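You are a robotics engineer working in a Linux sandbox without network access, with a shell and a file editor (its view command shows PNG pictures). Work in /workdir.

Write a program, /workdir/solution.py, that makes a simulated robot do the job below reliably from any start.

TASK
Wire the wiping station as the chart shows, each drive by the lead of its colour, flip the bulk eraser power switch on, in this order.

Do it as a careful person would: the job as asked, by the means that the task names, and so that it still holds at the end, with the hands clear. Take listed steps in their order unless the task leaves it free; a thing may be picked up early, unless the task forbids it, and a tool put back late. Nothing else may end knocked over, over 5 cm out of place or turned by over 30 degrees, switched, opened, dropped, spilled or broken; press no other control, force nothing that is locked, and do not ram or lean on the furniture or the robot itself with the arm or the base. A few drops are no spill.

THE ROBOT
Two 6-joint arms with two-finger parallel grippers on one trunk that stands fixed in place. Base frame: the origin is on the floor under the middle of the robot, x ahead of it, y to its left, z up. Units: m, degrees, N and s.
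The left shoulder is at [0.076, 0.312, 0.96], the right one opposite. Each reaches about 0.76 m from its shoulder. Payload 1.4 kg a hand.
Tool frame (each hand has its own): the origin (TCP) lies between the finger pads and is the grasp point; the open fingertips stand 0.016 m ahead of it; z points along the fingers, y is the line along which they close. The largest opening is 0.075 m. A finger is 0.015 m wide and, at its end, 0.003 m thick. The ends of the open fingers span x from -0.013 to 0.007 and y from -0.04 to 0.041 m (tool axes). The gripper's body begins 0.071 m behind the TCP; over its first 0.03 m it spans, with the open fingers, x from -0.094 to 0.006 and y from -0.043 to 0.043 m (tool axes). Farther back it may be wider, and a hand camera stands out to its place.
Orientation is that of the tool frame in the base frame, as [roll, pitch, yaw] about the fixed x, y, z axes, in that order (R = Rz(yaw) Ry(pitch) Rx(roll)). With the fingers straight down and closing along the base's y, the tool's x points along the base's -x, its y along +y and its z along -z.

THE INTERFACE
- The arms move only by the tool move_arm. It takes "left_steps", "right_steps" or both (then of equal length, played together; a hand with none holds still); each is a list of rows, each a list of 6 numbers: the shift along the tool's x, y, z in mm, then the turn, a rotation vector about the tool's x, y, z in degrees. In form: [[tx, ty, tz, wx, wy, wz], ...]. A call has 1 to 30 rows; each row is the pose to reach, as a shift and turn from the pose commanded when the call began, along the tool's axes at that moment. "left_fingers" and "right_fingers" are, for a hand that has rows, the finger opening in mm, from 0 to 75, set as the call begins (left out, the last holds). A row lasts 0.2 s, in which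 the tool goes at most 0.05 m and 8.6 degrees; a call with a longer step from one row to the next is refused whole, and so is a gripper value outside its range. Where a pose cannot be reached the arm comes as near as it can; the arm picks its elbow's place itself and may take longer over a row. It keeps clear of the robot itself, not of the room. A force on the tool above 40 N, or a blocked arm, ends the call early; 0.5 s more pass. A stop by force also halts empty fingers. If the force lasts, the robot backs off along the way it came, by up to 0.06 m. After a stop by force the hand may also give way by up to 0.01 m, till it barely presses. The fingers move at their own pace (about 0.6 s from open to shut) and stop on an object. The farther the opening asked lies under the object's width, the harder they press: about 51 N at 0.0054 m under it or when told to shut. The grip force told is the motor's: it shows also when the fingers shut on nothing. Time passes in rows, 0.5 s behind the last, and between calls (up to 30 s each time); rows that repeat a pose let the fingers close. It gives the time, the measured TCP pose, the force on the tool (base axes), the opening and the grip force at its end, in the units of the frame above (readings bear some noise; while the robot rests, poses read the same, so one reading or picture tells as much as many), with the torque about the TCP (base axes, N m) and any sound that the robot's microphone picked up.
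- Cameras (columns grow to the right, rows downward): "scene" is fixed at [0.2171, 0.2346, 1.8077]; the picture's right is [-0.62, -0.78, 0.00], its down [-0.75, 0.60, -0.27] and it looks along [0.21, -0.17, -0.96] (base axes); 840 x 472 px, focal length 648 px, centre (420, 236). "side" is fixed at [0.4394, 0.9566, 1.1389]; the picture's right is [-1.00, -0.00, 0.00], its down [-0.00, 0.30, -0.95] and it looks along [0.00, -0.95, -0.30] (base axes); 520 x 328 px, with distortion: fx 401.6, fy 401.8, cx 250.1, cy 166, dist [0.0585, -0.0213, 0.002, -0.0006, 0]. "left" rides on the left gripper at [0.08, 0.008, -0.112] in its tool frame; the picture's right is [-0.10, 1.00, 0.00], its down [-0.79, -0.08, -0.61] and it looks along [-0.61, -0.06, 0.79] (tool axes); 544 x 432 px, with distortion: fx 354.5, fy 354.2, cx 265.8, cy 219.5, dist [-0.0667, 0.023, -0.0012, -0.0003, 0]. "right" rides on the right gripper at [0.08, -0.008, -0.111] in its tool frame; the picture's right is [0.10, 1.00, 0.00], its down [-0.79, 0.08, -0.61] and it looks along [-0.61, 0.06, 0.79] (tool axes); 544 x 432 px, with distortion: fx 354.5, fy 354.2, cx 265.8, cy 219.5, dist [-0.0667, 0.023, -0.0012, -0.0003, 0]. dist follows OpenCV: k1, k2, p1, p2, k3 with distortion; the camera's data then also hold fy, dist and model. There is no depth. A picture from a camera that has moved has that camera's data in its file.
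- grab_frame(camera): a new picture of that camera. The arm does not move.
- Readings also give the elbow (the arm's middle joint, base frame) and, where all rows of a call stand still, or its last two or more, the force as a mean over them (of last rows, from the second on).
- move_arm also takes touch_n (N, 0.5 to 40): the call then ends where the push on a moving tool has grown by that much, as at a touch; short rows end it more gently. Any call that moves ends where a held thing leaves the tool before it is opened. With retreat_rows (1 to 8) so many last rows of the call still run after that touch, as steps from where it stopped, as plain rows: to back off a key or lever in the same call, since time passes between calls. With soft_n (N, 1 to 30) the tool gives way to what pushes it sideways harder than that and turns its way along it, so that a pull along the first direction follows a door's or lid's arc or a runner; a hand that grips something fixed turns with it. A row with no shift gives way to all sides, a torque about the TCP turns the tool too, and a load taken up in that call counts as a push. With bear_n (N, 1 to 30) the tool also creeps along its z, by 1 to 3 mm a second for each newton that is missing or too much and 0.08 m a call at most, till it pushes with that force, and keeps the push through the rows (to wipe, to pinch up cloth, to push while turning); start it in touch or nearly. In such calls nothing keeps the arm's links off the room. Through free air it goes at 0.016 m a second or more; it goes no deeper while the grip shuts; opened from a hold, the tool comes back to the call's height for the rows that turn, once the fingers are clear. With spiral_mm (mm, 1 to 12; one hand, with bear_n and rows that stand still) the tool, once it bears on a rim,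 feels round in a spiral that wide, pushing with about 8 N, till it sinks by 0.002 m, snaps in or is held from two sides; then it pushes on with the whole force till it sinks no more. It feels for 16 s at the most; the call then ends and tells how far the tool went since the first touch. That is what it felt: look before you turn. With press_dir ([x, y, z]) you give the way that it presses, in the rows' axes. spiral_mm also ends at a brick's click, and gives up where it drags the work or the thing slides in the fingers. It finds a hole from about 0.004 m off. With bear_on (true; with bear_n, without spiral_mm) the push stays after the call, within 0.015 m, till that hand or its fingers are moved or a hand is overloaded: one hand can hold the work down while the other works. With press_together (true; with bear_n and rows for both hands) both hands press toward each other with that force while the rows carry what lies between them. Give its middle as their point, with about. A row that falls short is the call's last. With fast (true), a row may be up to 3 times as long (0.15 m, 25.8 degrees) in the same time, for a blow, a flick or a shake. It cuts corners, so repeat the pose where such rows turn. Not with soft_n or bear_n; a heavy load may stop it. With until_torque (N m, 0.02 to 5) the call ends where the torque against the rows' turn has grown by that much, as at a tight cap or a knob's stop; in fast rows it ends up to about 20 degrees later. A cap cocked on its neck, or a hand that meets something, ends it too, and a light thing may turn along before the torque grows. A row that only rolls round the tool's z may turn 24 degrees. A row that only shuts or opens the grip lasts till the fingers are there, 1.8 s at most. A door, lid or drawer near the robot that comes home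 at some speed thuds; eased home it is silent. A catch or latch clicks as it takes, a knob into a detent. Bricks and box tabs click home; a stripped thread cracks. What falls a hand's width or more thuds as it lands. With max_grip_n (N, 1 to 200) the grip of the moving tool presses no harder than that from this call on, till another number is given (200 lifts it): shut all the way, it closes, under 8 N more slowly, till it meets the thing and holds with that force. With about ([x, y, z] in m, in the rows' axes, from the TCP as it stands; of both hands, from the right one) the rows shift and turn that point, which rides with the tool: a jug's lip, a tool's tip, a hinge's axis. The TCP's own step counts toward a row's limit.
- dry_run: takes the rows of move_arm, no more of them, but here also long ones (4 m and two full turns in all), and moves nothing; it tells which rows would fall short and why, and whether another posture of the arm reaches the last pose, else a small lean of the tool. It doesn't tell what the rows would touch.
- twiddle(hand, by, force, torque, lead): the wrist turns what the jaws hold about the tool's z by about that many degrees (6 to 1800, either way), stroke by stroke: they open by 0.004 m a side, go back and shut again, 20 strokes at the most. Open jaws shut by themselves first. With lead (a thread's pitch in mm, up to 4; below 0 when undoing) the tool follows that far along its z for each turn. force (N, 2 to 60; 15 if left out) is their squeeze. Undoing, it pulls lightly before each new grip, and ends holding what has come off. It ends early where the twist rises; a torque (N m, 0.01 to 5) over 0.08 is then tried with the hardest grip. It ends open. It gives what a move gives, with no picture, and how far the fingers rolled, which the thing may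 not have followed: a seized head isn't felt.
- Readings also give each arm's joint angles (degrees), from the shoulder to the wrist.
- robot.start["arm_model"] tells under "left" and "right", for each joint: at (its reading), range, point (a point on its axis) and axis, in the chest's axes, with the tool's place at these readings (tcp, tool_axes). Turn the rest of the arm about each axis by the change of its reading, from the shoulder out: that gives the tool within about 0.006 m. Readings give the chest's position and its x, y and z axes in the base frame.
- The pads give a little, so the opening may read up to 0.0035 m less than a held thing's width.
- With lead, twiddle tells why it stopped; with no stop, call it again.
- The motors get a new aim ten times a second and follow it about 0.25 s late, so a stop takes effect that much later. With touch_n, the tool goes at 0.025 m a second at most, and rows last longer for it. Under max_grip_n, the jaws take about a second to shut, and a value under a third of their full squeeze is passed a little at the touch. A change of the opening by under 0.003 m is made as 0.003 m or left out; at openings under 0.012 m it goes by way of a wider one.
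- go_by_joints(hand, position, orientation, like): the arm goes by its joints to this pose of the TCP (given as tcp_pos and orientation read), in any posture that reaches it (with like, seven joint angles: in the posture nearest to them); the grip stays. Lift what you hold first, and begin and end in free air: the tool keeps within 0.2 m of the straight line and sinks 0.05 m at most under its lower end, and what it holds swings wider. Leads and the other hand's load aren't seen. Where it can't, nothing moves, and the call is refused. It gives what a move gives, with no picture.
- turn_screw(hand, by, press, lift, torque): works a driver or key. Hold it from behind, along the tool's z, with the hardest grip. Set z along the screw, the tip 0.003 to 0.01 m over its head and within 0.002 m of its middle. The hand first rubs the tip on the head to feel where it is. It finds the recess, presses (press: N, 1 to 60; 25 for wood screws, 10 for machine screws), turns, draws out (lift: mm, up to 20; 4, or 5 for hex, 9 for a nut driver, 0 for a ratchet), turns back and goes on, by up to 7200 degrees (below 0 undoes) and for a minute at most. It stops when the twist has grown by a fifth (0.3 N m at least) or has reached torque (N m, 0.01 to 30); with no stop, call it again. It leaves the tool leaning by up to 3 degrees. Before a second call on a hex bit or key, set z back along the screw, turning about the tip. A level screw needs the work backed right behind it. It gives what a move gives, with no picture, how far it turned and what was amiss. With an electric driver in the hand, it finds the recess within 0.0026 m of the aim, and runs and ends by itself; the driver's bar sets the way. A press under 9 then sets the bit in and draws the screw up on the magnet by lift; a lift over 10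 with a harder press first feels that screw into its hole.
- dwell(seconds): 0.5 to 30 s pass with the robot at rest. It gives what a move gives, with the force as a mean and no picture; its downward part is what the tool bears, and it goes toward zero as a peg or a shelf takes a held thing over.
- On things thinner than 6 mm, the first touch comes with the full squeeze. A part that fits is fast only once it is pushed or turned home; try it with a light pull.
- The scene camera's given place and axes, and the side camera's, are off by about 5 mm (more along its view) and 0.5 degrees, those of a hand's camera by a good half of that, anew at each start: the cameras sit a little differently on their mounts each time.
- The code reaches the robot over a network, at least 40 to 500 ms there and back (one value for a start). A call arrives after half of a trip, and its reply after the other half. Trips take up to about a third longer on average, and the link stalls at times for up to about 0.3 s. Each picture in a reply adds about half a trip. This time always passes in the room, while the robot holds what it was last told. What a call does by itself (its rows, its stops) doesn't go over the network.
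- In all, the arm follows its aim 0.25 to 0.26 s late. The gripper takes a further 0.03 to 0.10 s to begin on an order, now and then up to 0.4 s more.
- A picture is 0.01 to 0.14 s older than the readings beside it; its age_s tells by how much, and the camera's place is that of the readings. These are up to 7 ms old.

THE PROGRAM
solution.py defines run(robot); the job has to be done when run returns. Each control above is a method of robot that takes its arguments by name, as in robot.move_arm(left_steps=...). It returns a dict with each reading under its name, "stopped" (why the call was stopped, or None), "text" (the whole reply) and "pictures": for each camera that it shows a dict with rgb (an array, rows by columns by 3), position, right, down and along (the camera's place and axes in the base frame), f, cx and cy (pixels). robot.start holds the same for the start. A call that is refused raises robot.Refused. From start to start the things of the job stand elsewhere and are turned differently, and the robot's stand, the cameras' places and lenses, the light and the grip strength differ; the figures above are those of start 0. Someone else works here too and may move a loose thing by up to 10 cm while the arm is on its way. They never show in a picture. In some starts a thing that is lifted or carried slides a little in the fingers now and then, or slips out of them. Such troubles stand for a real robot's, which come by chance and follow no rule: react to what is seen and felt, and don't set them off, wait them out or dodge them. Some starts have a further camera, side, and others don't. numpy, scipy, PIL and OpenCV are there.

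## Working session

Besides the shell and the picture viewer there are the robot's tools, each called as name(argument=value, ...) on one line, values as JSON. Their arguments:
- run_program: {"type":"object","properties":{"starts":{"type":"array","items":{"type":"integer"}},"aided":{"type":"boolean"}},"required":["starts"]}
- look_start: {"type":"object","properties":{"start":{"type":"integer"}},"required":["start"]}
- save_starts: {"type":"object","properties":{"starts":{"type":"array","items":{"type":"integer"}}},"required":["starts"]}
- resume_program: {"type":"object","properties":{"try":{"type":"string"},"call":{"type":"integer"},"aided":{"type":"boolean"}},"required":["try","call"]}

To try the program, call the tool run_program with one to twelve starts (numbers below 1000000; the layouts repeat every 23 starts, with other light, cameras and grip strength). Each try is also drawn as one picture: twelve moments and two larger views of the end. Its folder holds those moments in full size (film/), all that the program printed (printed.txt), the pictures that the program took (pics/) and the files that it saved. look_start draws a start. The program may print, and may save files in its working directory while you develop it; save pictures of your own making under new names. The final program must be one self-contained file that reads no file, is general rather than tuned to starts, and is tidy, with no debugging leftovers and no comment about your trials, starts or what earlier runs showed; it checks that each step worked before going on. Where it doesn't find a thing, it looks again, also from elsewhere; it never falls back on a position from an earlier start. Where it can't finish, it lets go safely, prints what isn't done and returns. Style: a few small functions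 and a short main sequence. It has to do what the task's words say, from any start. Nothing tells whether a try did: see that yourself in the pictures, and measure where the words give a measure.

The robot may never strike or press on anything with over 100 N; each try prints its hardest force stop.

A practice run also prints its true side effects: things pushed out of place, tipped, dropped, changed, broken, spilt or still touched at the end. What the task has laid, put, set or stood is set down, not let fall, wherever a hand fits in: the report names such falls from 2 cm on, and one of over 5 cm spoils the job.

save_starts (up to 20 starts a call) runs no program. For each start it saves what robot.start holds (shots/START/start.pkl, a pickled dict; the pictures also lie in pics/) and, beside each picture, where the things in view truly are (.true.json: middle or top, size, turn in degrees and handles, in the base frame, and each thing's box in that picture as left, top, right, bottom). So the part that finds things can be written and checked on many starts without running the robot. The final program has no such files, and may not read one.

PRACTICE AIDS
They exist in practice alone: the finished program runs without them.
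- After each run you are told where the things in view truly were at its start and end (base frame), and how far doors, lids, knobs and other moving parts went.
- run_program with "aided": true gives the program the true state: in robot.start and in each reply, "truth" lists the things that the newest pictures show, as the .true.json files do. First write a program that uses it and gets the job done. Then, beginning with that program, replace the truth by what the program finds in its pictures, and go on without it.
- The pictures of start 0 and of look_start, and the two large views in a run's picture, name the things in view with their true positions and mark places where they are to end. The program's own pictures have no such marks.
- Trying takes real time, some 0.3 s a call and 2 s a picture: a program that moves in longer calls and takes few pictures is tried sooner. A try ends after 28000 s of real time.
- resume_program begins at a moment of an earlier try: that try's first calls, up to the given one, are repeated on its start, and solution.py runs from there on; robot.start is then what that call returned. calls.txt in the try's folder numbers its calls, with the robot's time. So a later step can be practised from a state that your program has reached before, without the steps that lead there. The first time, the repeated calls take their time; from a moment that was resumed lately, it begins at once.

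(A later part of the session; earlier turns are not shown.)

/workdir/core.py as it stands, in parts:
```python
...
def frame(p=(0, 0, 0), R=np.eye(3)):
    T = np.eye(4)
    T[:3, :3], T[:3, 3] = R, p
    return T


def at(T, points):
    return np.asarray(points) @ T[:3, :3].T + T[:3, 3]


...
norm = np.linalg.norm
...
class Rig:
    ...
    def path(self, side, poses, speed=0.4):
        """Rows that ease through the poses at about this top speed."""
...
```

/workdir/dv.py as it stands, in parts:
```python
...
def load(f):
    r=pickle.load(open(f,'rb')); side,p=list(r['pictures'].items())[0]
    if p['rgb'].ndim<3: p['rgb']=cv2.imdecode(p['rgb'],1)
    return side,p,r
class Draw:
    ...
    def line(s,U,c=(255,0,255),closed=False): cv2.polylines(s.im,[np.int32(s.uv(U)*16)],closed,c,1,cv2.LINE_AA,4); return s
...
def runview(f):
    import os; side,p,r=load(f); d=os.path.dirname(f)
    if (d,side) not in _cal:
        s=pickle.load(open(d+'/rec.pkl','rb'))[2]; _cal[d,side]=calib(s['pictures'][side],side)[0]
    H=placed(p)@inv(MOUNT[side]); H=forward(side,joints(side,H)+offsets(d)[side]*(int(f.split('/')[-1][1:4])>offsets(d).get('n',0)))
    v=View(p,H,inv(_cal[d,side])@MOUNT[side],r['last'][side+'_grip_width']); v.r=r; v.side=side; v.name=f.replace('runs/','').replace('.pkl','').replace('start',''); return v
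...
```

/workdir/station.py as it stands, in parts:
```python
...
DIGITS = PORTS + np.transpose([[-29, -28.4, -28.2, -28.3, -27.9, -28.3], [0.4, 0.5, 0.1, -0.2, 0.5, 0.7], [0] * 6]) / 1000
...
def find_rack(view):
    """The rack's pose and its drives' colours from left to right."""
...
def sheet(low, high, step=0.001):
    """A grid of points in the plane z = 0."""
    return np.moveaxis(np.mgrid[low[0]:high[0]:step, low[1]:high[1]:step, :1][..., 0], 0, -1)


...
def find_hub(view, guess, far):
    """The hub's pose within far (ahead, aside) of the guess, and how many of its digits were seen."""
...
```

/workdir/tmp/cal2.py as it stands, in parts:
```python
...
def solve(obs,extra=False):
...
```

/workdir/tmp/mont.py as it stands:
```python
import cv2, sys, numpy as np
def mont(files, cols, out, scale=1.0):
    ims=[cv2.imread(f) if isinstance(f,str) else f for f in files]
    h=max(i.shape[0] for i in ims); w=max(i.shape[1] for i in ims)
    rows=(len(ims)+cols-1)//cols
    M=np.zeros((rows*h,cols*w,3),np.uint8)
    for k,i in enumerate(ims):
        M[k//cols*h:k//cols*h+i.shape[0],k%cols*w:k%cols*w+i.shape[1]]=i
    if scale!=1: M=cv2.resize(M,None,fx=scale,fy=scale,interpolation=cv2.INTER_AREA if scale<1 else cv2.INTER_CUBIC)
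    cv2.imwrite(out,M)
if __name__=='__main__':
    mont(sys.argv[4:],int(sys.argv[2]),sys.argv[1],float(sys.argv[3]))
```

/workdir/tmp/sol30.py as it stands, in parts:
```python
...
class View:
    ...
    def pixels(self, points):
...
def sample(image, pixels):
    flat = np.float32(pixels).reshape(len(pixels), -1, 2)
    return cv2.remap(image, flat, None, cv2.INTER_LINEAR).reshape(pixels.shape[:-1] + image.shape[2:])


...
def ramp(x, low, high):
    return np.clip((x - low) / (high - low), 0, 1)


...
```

View /workdir/tmp/a.png

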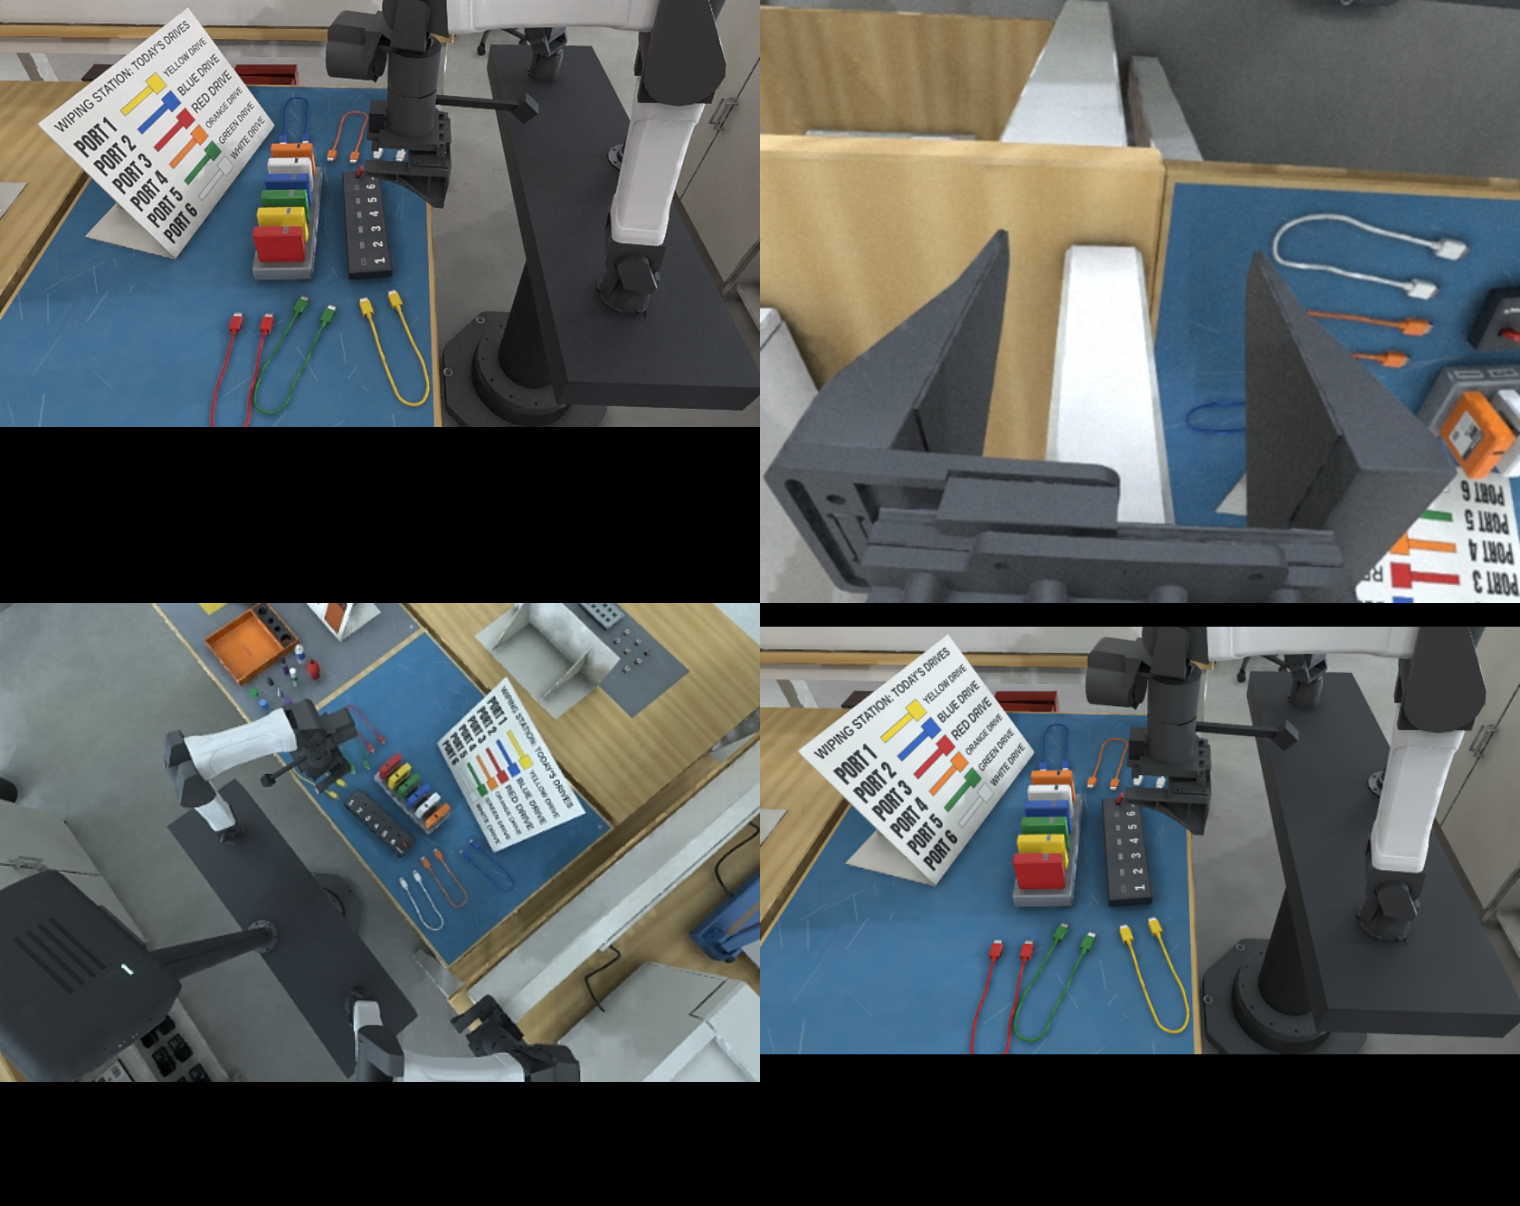

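```bash
cd /workdir && python3 - <<'E'
import pickle,cv2,sys,numpy as np,glob
sys.path.insert(0,'tmp')
from mont import mont
ims=[]
for d in ('runs/032_start66','runs/028_start48'):
    s=pickle.load(open(d+'/rec.pkl','rb'))[2]; p=s['pictures']['right']; print(p['position'],s['right_tcp_pos'])
    im=np.ascontiguousarray(p['rgb'][...,::-1])
    for x in range(0,544,50): cv2.line(im,(x,0),(x,6),(0,0,255)); cv2.putText(im,str(x),(x,16),0,.35,(0,0,255))
    for y in range(0,432,50): cv2.line(im,(0,y),(6,y),(0,0,255)); cv2.putText(im,str(y),(8,y+4),0,.35,(0,0,255))
    ims.append(im)
mont(ims,2,'tmp/a.png',1.4)
for f in sorted(glob.glob('shots/*/start.pkl'),key=lambda f:int(f.split('/')[1])):
    s=pickle.load(open(f,'rb'))
    if abs(s['right_tcp_pos'][1])>.3 or abs(s['left_tcp_pos'][1])>.495: print(f,s['left_tcp_pos'],s['right_tcp_pos'])
print(len(glob.glob('shots/*')))
E
```

```text
[ 0.1453 -0.4926  1.136 ] [0.2259, -0.485, 1.0255]
[ 0.1792 -0.5825  1.1167] [0.2615, -0.5782, 1.005]
shots/2/start.pkl [0.2513, 0.4716, 1.0008] [0.2633, -0.5761, 1.0083]
shots/11/start.pkl [0.2902, 0.1645, 1.0032] [0.2645, -0.5747, 1.0059]
23
```

View /workdir/tmp/a.png

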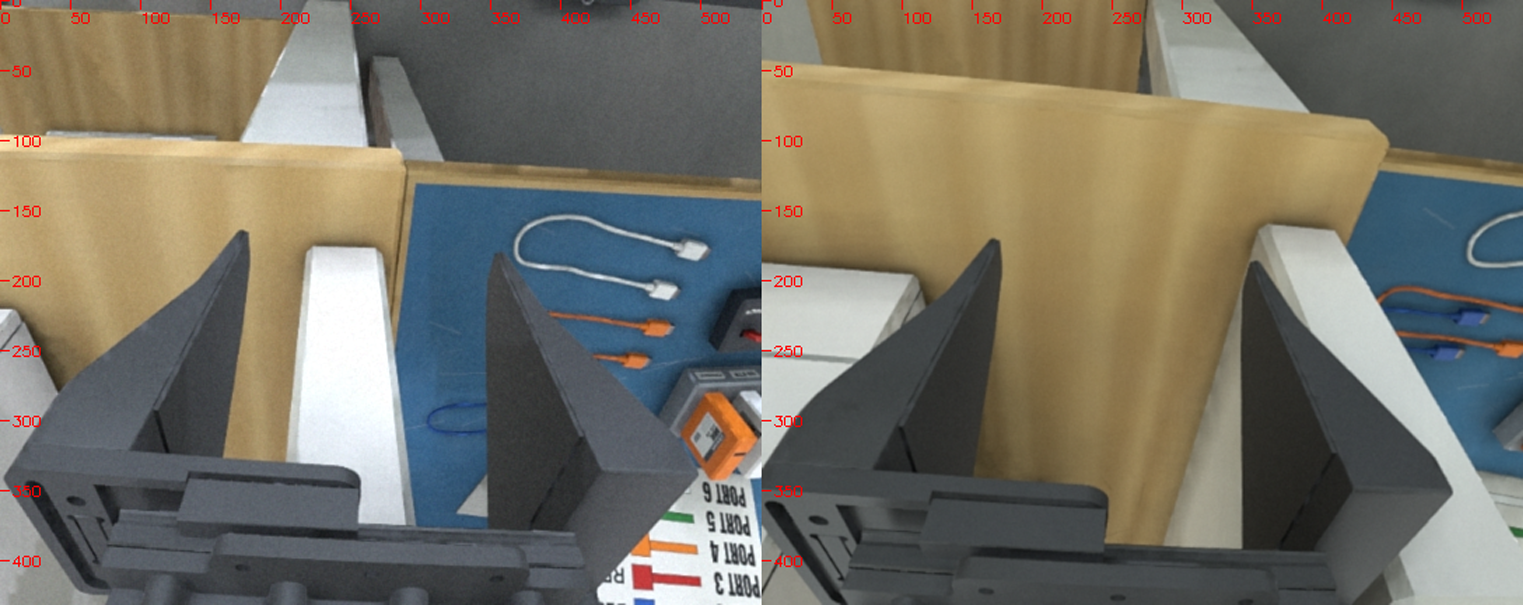

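save_starts(starts=[100,101,102,103,104,105,106,107,108,109,110,111,112,113,114,115,116,117,118,119])

```text
shots/100: start.pkl, pics/000_scene.true.json, pics/000_right.true.json, pics/000_left.true.json, pics/000_side.true.json
shots/101: start.pkl, pics/000_scene.true.json, pics/000_right.true.json, pics/000_left.true.json, pics/000_side.true.json
shots/102: start.pkl, pics/000_scene.true.json, pics/000_right.true.json, pics/000_left.true.json, pics/000_side.true.json
shots/103: start.pkl, pics/000_scene.true.json, pics/000_right.true.json, pics/000_left.true.json, pics/000_side.true.json
shots/104: start.pkl, pics/000_scene.true.json, pics/000_right.true.json, pics/000_left.true.json, pics/000_side.true.json
shots/105: start.pkl, pics/000_scene.true.json, pics/000_right.true.json, pics/000_left.true.json, pics/000_side.true.json
shots/106: start.pkl, pics/000_scene.true.json, pics/000_right.true.json, pics/000_left.true.json, pics/000_side.true.json
shots/107: start.pkl, pics/000_scene.true.json, pics/000_right.true.json, pics/000_left.true.json, pics/000_side.true.json
shots/108: start.pkl, pics/000_scene.true.json, pics/000_right.true.json, pics/000_left.true.json, pics/000_side.true.json
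shots/109: start.pkl, pics/000_scene.true.json, pics/000_right.true.json, pics/000_left.true.json, pics/000_side.true.json
shots/110: start.pkl, pics/000_scene.true.json, pics/000_right.true.json, pics/000_left.true.json, pics/000_side.true.json
shots/111: start.pkl, pics/000_scene.true.json, pics/000_right.true.json, pics/000_left.true.json, pics/000_side.true.json
shots/112: start.pkl, pics/000_scene.true.json, pics/000_right.true.json, pics/000_left.true.json, pics/000_side.true.json
shots/113: start.pkl, pics/000_scene.true.json, pics/000_right.true.json, pics/000_left.true.json, pics/000_side.true.json
shots/114: start.pkl, pics/000_scene.true.json, pics/000_right.true.json, pics/000_left.true.json, pics/000_side.true.json
shots/115: start.pkl, pics/000_scene.true.json, pics/000_right.true.json, pics/000_left.true.json, pics/000_side.true.json
shots/116: start.pkl, pics/000_scene.true.json, pics/000_right.true.json, pics/000_left.true.json, pics/000_side.true.json
shots/117: start.pkl, pics/000_scene.true.json, pics/000_right.true.json, pics/000_left.true.json, pics/000_side.true.json
shots/118: start.pkl, pics/000_scene.true.json, pics/000_right.true.json, pics/000_left.true.json, pics/000_side.true.json
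shots/119: start.pkl, pics/000_scene.true.json, pics/000_right.true.json, pics/000_left.true.json, pics/000_side.true.json
```

save_starts(starts=[120,121,122,123,124,125,126,127,128,129,130,131,132,133,134,135,136,137,138,139])

```text
shots/120: start.pkl, pics/000_scene.true.json, pics/000_right.true.json, pics/000_left.true.json, pics/000_side.true.json
shots/121: start.pkl, pics/000_scene.true.json, pics/000_right.true.json, pics/000_left.true.json, pics/000_side.true.json
shots/122: start.pkl, pics/000_scene.true.json, pics/000_right.true.json, pics/000_left.true.json, pics/000_side.true.json
shots/123: start.pkl, pics/000_scene.true.json, pics/000_right.true.json, pics/000_left.true.json, pics/000_side.true.json
shots/124: start.pkl, pics/000_scene.true.json, pics/000_right.true.json, pics/000_left.true.json, pics/000_side.true.json
shots/125: start.pkl, pics/000_scene.true.json, pics/000_right.true.json, pics/000_left.true.json, pics/000_side.true.json
shots/126: start.pkl, pics/000_scene.true.json, pics/000_right.true.json, pics/000_left.true.json, pics/000_side.true.json
shots/127: start.pkl, pics/000_scene.true.json, pics/000_right.true.json, pics/000_left.true.json, pics/000_side.true.json
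shots/128: start.pkl, pics/000_scene.true.json, pics/000_right.true.json, pics/000_left.true.json, pics/000_side.true.json
shots/129: start.pkl, pics/000_scene.true.json, pics/000_right.true.json, pics/000_left.true.json, pics/000_side.true.json
shots/130: start.pkl, pics/000_scene.true.json, pics/000_right.true.json, pics/000_left.true.json, pics/000_side.true.json
shots/131: start.pkl, pics/000_scene.true.json, pics/000_right.true.json, pics/000_left.true.json, pics/000_side.true.json
shots/132: start.pkl, pics/000_scene.true.json, pics/000_right.true.json, pics/000_left.true.json, pics/000_side.true.json
shots/133: start.pkl, pics/000_scene.true.json, pics/000_right.true.json, pics/000_left.true.json, pics/000_side.true.json
shots/134: start.pkl, pics/000_scene.true.json, pics/000_right.true.json, pics/000_left.true.json, pics/000_side.true.json
shots/135: start.pkl, pics/000_scene.true.json, pics/000_right.true.json, pics/000_left.true.json, pics/000_side.true.json
shots/136: start.pkl, pics/000_scene.true.json, pics/000_right.true.json, pics/000_left.true.json, pics/000_side.true.json
shots/137: start.pkl, pics/000_scene.true.json, pics/000_right.true.json, pics/000_left.true.json, pics/000_side.true.json
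shots/138: start.pkl, pics/000_scene.true.json, pics/000_right.true.json, pics/000_left.true.json, pics/000_side.true.json
shots/139: start.pkl, pics/000_scene.true.json, pics/000_right.true.json, pics/000_left.true.json, pics/000_side.true.json
```

save_starts(starts=[140,141,142,143,144,145,146,147,148,149,150,151,152,153,154,155,156,157,158,159])

```text
shots/140: start.pkl, pics/000_scene.true.json, pics/000_right.true.json, pics/000_left.true.json, pics/000_side.true.json
shots/141: start.pkl, pics/000_scene.true.json, pics/000_right.true.json, pics/000_left.true.json, pics/000_side.true.json
shots/142: start.pkl, pics/000_scene.true.json, pics/000_right.true.json, pics/000_left.true.json, pics/000_side.true.json
shots/143: start.pkl, pics/000_scene.true.json, pics/000_right.true.json, pics/000_left.true.json, pics/000_side.true.json
shots/144: start.pkl, pics/000_scene.true.json, pics/000_right.true.json, pics/000_left.true.json, pics/000_side.true.json
shots/145: start.pkl, pics/000_scene.true.json, pics/000_right.true.json, pics/000_left.true.json, pics/000_side.true.json
shots/146: start.pkl, pics/000_scene.true.json, pics/000_right.true.json, pics/000_left.true.json, pics/000_side.true.json
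shots/147: start.pkl, pics/000_scene.true.json, pics/000_right.true.json, pics/000_left.true.json, pics/000_side.true.json
shots/148: start.pkl, pics/000_scene.true.json, pics/000_right.true.json, pics/000_left.true.json, pics/000_side.true.json
shots/149: start.pkl, pics/000_scene.true.json, pics/000_right.true.json, pics/000_left.true.json, pics/000_side.true.json
shots/150: start.pkl, pics/000_scene.true.json, pics/000_right.true.json, pics/000_left.true.json, pics/000_side.true.json
shots/151: start.pkl, pics/000_scene.true.json, pics/000_right.true.json, pics/000_left.true.json, pics/000_side.true.json
shots/152: start.pkl, pics/000_scene.true.json, pics/000_right.true.json, pics/000_left.true.json, pics/000_side.true.json
shots/153: start.pkl, pics/000_scene.true.json, pics/000_right.true.json, pics/000_left.true.json, pics/000_side.true.json
shots/154: start.pkl, pics/000_scene.true.json, pics/000_right.true.json, pics/000_left.true.json, pics/000_side.true.json
shots/155: start.pkl, pics/000_scene.true.json, pics/000_right.true.json, pics/000_left.true.json, pics/000_side.true.json
shots/156: start.pkl, pics/000_scene.true.json, pics/000_right.true.json, pics/000_left.true.json, pics/000_side.true.json
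shots/157: start.pkl, pics/000_scene.true.json, pics/000_right.true.json, pics/000_left.true.json, pics/000_side.true.json
shots/158: start.pkl, pics/000_scene.true.json, pics/000_right.true.json, pics/000_left.true.json, pics/000_side.true.json
shots/159: start.pkl, pics/000_scene.true.json, pics/000_right.true.json, pics/000_left.true.json, pics/000_side.true.json
```

```bash
cd /workdir && cat > tmp/camstat.py <<'E'
import pickle,cv2,sys,numpy as np,glob
np.set_printoptions(precision=3,suppress=True,linewidth=170)
S={}
for f in glob.glob('shots/*/start.pkl'): S[int(f.split('/')[1])]=pickle.load(open(f,'rb'))
for d in glob.glob('runs/02[68]_start*')+glob.glob('runs/032_start*'): S.setdefault(int(d.split('start')[1]),pickle.load(open(d+'/rec.pkl','rb'))[2])
def ray(p,uv):
    K=np.array([[p['f'],0,p['cx']],[0,p['fy'],p['cy']],[0,0,1]]); x,y=cv2.undistortPoints(np.float64([[uv]]),K,np.array(p['dist'])).ravel()
    d=x*np.array(p['right'])+y*np.array(p['down'])+p['along']; return np.array(p['position']),d/np.linalg.norm(d)
for a,b in (((222,176),(366,161)),((268,176),(409,164))):
    R=[ray(S[66]['pictures']['right'],a),ray(S[48]['pictures']['right'],b)]
    A=sum(np.eye(3)-np.outer(d,d) for o,d in R); print('corner',np.linalg.solve(A,sum((np.eye(3)-np.outer(d,d))@o for o,d in R)))
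rows=[]
for n,s in sorted(S.items()):
    if abs(s['right_tcp_pos'][1])>.2 or abs(s['left_tcp_pos'][1])>.495 or s['left_tcp_pos'][2]>1.01 or s['right_tcp_pos'][2]>1.01: print(n,n%23,s['left_tcp_pos'],s['right_tcp_pos'])
    for k in ('left','right'):
        im=s['pictures'][k]['rgb']; g=im.astype('f4').mean(2)
        fine=g-cv2.GaussianBlur(g,(0,0),1.0)
        rows.append((n,k[0],g.mean(),np.median(g[380:]),(im.max(2)>=250).mean(),np.median(abs(fine))*1.5,np.percentile(abs(fine),99.5)/g.mean(),*(im[380:].reshape(-1,3).mean(0)/g[380:].mean())))
for j,name in ((2,'mean'),(3,'palm'),(4,'sat'),(5,'grain'),(6,'sharp'),(7,'red'),(9,'blue')):
    r=sorted(rows,key=lambda r:r[j]); print(name,'med',round(float(r[len(r)//2][j]),2),'low',[(f'{a[0]}{a[1]}',round(float(a[j]),2)) for a in r[:6]],'high',[(f'{a[0]}{a[1]}',round(float(a[j]),2)) for a in r[-8:]])
print([r for r in rows if r[0]==60],len(rows))
E
python3 tmp/camstat.py
```

```text
corner [ 0.289 -0.511  0.905]
corner [ 0.294 -0.475  0.892]
2 2 [0.2513, 0.4716, 1.0008] [0.2633, -0.5761, 1.0083]
11 11 [0.2902, 0.1645, 1.0032] [0.2645, -0.5747, 1.0059]
15 15 [0.2468, 0.4772, 1.0281] [0.2631, -0.0711, 1.0032]
48 2 [0.2847, 0.1758, 1.0042] [0.2615, -0.5782, 1.005]
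66 20 [0.3254, 0.2262, 1.0033] [0.2259, -0.485, 1.0255]
67 21 [0.2461, 0.4796, 1.0217] [0.3083, -0.1227, 1.0031]
100 8 [0.2448, 0.4863, 1.0] [0.225, -0.488, 1.0258]
103 11 [0.2938, 0.1566, 1.003] [0.2645, -0.5748, 1.0057]
126 11 [0.2978, 0.1471, 1.0037] [0.2656, -0.575, 1.0062]
128 13 [0.3435, 0.2561, 1.0035] [0.2288, -0.4904, 1.0257]
138 0 [0.2905, 0.1649, 1.0273] [0.3087, -0.126, 1.0034]
146 8 [0.3254, 0.2268, 1.003] [0.2258, -0.4882, 1.0283]
149 11 [0.2516, 0.4753, 1.0011] [0.3803, -0.429, 1.0887]
150 12 [0.2463, 0.479, 1.0277] [0.2612, -0.0715, 1.0034]
155 17 [0.2938, 0.1601, 1.0029] [0.2227, -0.4896, 1.0303]
mean med 114.04 low [('22r', 70.03), ('52r', 88.95), ('112r', 92.17), ('54l', 92.39), ('2r', 94.1), ('152r', 94.39)] high [('36r', 136.17), ('56l', 137.86), ('153r', 138.49), ('65r', 139.33), ('148l', 142.79), ('116l', 157.13), ('68l', 161.98), ('60r', 194.61)]
palm med 91.67 low [('149r', 50.0), ('2r', 58.67), ('22r', 65.0), ('103r', 66.0), ('155r', 67.33), ('103l', 68.0)] high [('68l', 120.67), ('159r', 124.0), ('18l', 127.67), ('153r', 128.0), ('80r', 128.33), ('65r', 128.67), ('116l', 135.0), ('60r', 173.33)]
sat med 0.01 low [('2l', 0.0), ('2r', 0.0), ('6l', 0.0), ('9r', 0.0), ('10r', 0.0), ('11r', 0.0)] high [('105l', 0.07), ('119l', 0.07), ('46l', 0.07), ('153l', 0.08), ('148l', 0.09), ('116l', 0.12), ('68l', 0.25), ('60r', 0.43)]
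grain med 1.23 low [('119l', 0.7), ('116l', 0.7), ('155r', 0.71), ('67l', 0.71), ('128r', 0.71), ('146r', 0.71)] high [('120l', 2.17), ('116r', 2.18), ('136r', 2.21), ('52r', 2.25), ('16r', 2.27), ('134r', 2.27), ('107r', 2.27), ('47r', 2.28)]
sharp med 0.23 low [('116l', 0.11), ('2l', 0.11), ('120r', 0.11), ('131l', 0.11), ('15r', 0.12), ('105r', 0.12)] high [('48l', 0.41), ('1l', 0.42), ('63l', 0.42), ('14r', 0.43), ('155l', 0.43), ('4r', 0.43), ('138l', 0.46), ('142r', 0.47)]
red med 1.0 low [('2r', 0.86), ('139r', 0.9), ('10r', 0.91), ('47r', 0.91), ('130l', 0.92), ('51l', 0.92)] high [('155r', 1.05), ('155l', 1.05), ('153l', 1.05), ('15r', 1.06), ('14r', 1.06), ('152r', 1.06), ('104r', 1.07), ('5r', 1.1)]
blue med 0.99 low [('5r', 0.88), ('104r', 0.91), ('152r', 0.92), ('5l', 0.93), ('15r', 0.93), ('155r', 0.94)] high [('134r', 1.06), ('129l', 1.06), ('47r', 1.06), ('130l', 1.07), ('10r', 1.07), ('51l', 1.07), ('139r', 1.08), ('2r', 1.1)]
[(60, 'l', np.float32(105.497246), np.float32(87.666664), np.float64(0.0), np.float32(2.002118), np.float32(0.18625839), np.float64(1.0209263576697392), np.float64(1.0149616385577085), np.float64(0.9641119140437803)), (60, 'r', np.float32(194.61421), np.float32(173.33333), np.float64(0.42610464324618735), np.float32(1.6516571), np.float32(0.13350423), np.float64(0.9958054109409643), np.float64(1.0217136583977928), np.float64(0.9824809881149213))] 222
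```

```bash
cd /workdir
sed -n 50,90p dv.py; cat > tmp/dg.py <<'E'
import sys; sys.path.insert(0,'/workdir')
from dv import *
import station as S
from station import *
for f in sys.argv[1:]:
    side,p,r=load(f); v=runview(f)
    rack,order,q=find_rack(v); hub,n=find_hub(v,rack@frame([-0.105,0,-0.0755]),(0.04,0.07))
    patch = sheet((-0.012, -0.012), (0.0121, 0.0121), 0.0005).reshape(-1, 3)
    shown=sample(v.rgb.min(2),v.pixels(at(hub,DIGITS[:,None]+patch)))
    g,w=np.percentile(shown,(40,95),axis=1)[...,None]; ink=ramp((shown-g)/(w-g+1),.3,.7)
    print(f[-28:],round(q,2),[c[0] for c in order],n,ink.mean(1).round(2),w.ravel().round(),g.mean().round())
E
python3 tmp/dg.py runs/032_start60/p0[0-3]*findB* runs/032_start68/p0*findB* runs/032_start58/p0*findB*
```

```text
            for a in range(6): J[:,k+6*groups[i]+a]=(f(P,x+np.eye(6)[a]*1e-5)-f0)/1e-5
            H+=J.T@(J*w[:,None]); g+=J.T@(w*d); rs+=list(d)
        dx=np.linalg.solve(H,g); P+=dx[:k]; X+=dx[k:].reshape(G,6)
        if verbose: print(reach,len(rs),np.median(np.abs(rs)).round(2),(P*1000).round(2))
    return P,X,[moved(T,X[g]) for T,g in zip(poses,groups)]
def calib(pic,side,w=.075):
    v=View(pic,placed(pic)@inv(MOUNT[side]),MOUNT[side]); v.free[330:]=0
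    T,q=fit([v],fingers(w),v.hand,[.003,.003,.004,.3,.3,.3],(25,8,3)); return inv(v.hand)@T,q
_cal={}
def offsets(d):
    if d not in _cal:
        f=glob.glob(d+'/c*_cal.pkl'); C=pickle.load(open('/workdir/tmp/CAL.pkl','rb'))
        _cal[d]=dict(pickle.load(open(f[0],'rb'))[0]['offset'],n=int(f[0][-11:-8])) if f else C[d][0] if d in C else {s:np.zeros(6) for s in SIDES}
    return _cal[d]
def runview(f):
    import os; side,p,r=load(f); d=os.path.dirname(f)
    if (d,side) not in _cal:
        s=pickle.load(open(d+'/rec.pkl','rb'))[2]; _cal[d,side]=calib(s['pictures'][side],side)[0]
    H=placed(p)@inv(MOUNT[side]); H=forward(side,joints(side,H)+offsets(d)[side]*(int(f.split('/')[-1][1:4])>offsets(d).get('n',0)))
    v=View(p,H,inv(_cal[d,side])@MOUNT[side],r['last'][side+'_grip_width']); v.r=r; v.side=side; v.name=f.replace('runs/','').replace('.pkl','').replace('start',''); return v
def merged(fa):
    import re
    n=int(re.search(r'p(\d+)_',fa).group(1)); fb=glob.glob(fa.replace(f'p{n:03d}',f'p{n+2:03d}').replace('A.pkl','B.pkl'))[0]
    shut,view=runview(fa),runview(fb)
    both,fill=shut.free*view.free>0,shut.free>view.free
    view.rgb[fill],view.free[fill]=shut.rgb[fill]*view.rgb[both].mean(0)/shut.rgb[both].mean(0),1
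    return view
def recs(d):
    F=open(d+'/rec.pkl','rb')
    while 1:
        try: yield pickle.load(F)
        except EOFError: return
def posed(r,k): return frame(r[k+'_tcp_pos'],Rotation.from_euler('xyz',r[k+'_orientation'],degrees=True).as_matrix())
def commands(d):
    """call number -> (side -> list of commanded poses), reply"""
    aim={}; out={}
    for n,(name,k,r) in enumerate(recs(d)):
        rows={}
        if name=='go_by_joints': aim[k['hand']]=frame(k['position'],Rotation.from_euler('xyz',k['orientation'],degrees=True).as_matrix())
        for s in SIDES:
            if s+'_steps' in k:
/032_start60/p007_lfindB.pkl 1.0 ['r', 'y', 'g', 'b', 'w', 'o'] 6 [0.16 0.2  0.2  0.2  0.22 0.22] [217. 218. 217. 215. 214. 213.] 74.0
/032_start60/p020_rfindB.pkl 0.97 ['r', 'y', 'g', 'b', 'w', 'o'] 4 [0.2  0.25 0.24 0.23 0.26 0.26] [254. 254. 254. 254. 254. 254.] 120.0
/032_start60/p024_rfindB.pkl 0.66 ['b', 'r', 'y', 'g', 'w', 'o'] 2 [0.22 0.27 0.26 0.25 0.29 0.28] [253. 254. 254. 254. 254. 254.] 126.0
/032_start60/p028_rfindB.pkl 0.71 ['o', 'r', 'y', 'g', 'b', 'w'] 3 [0.21 0.26 0.25 0.24 0.27 0.27] [254. 254. 254. 254. 254. 254.] 136.0
/032_start60/p032_rfindB.pkl 0.93 ['r', 'y', 'g', 'b', 'w', 'o'] 2 [0.22 0.26 0.26 0.25 0.28 0.22] [254. 254. 254. 254. 254. 254.] 128.0
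/032_start60/p037_lfindB.pkl 1.04 ['r', 'y', 'g', 'b', 'w', 'o'] 6 [0.16 0.2  0.2  0.2  0.22 0.22] [239. 240. 237. 237. 235. 234.] 82.0
/032_start68/p007_lfindB.pkl 1.09 ['r', 'y', 'g', 'b', 'w', 'o'] 6 [0.18 0.21 0.21 0.21 0.23 0.23] [254. 254. 253. 254. 254. 254.] 102.0
/032_start68/p020_rfindB.pkl 0.97 ['r', 'y', 'g', 'b', 'w', 'o'] 6 [0.18 0.22 0.21 0.21 0.23 0.24] [236. 233. 233. 240. 239. 243.] 85.0
/032_start58/p007_lfindB.pkl 1.12 ['r', 'y', 'g', 'b', 'w', 'o'] 6 [0.16 0.2  0.19 0.19 0.21 0.21] [244. 247. 245. 243. 242. 241.] 78.0
/032_start58/p020_rfindB.pkl 1.06 ['r', 'y', 'g', 'b', 'w', 'o'] 6 [0.15 0.19 0.18 0.18 0.2  0.2 ] [202. 204. 203. 204. 203. 206.] 61.0
```

```bash
cd /workdir; wc -l *.py
```

```text
    17 assemble.py
    32 chart.py
   179 core.py
    40 dev.py
    65 dev2.py
     9 dev3.py
    47 devx.py
    93 dv.py
   699 job.py
    45 kin.py
   111 leads.py
    90 plug.py
  1388 solution.py
    94 station.py
   138 vis.py
  3047 total
```

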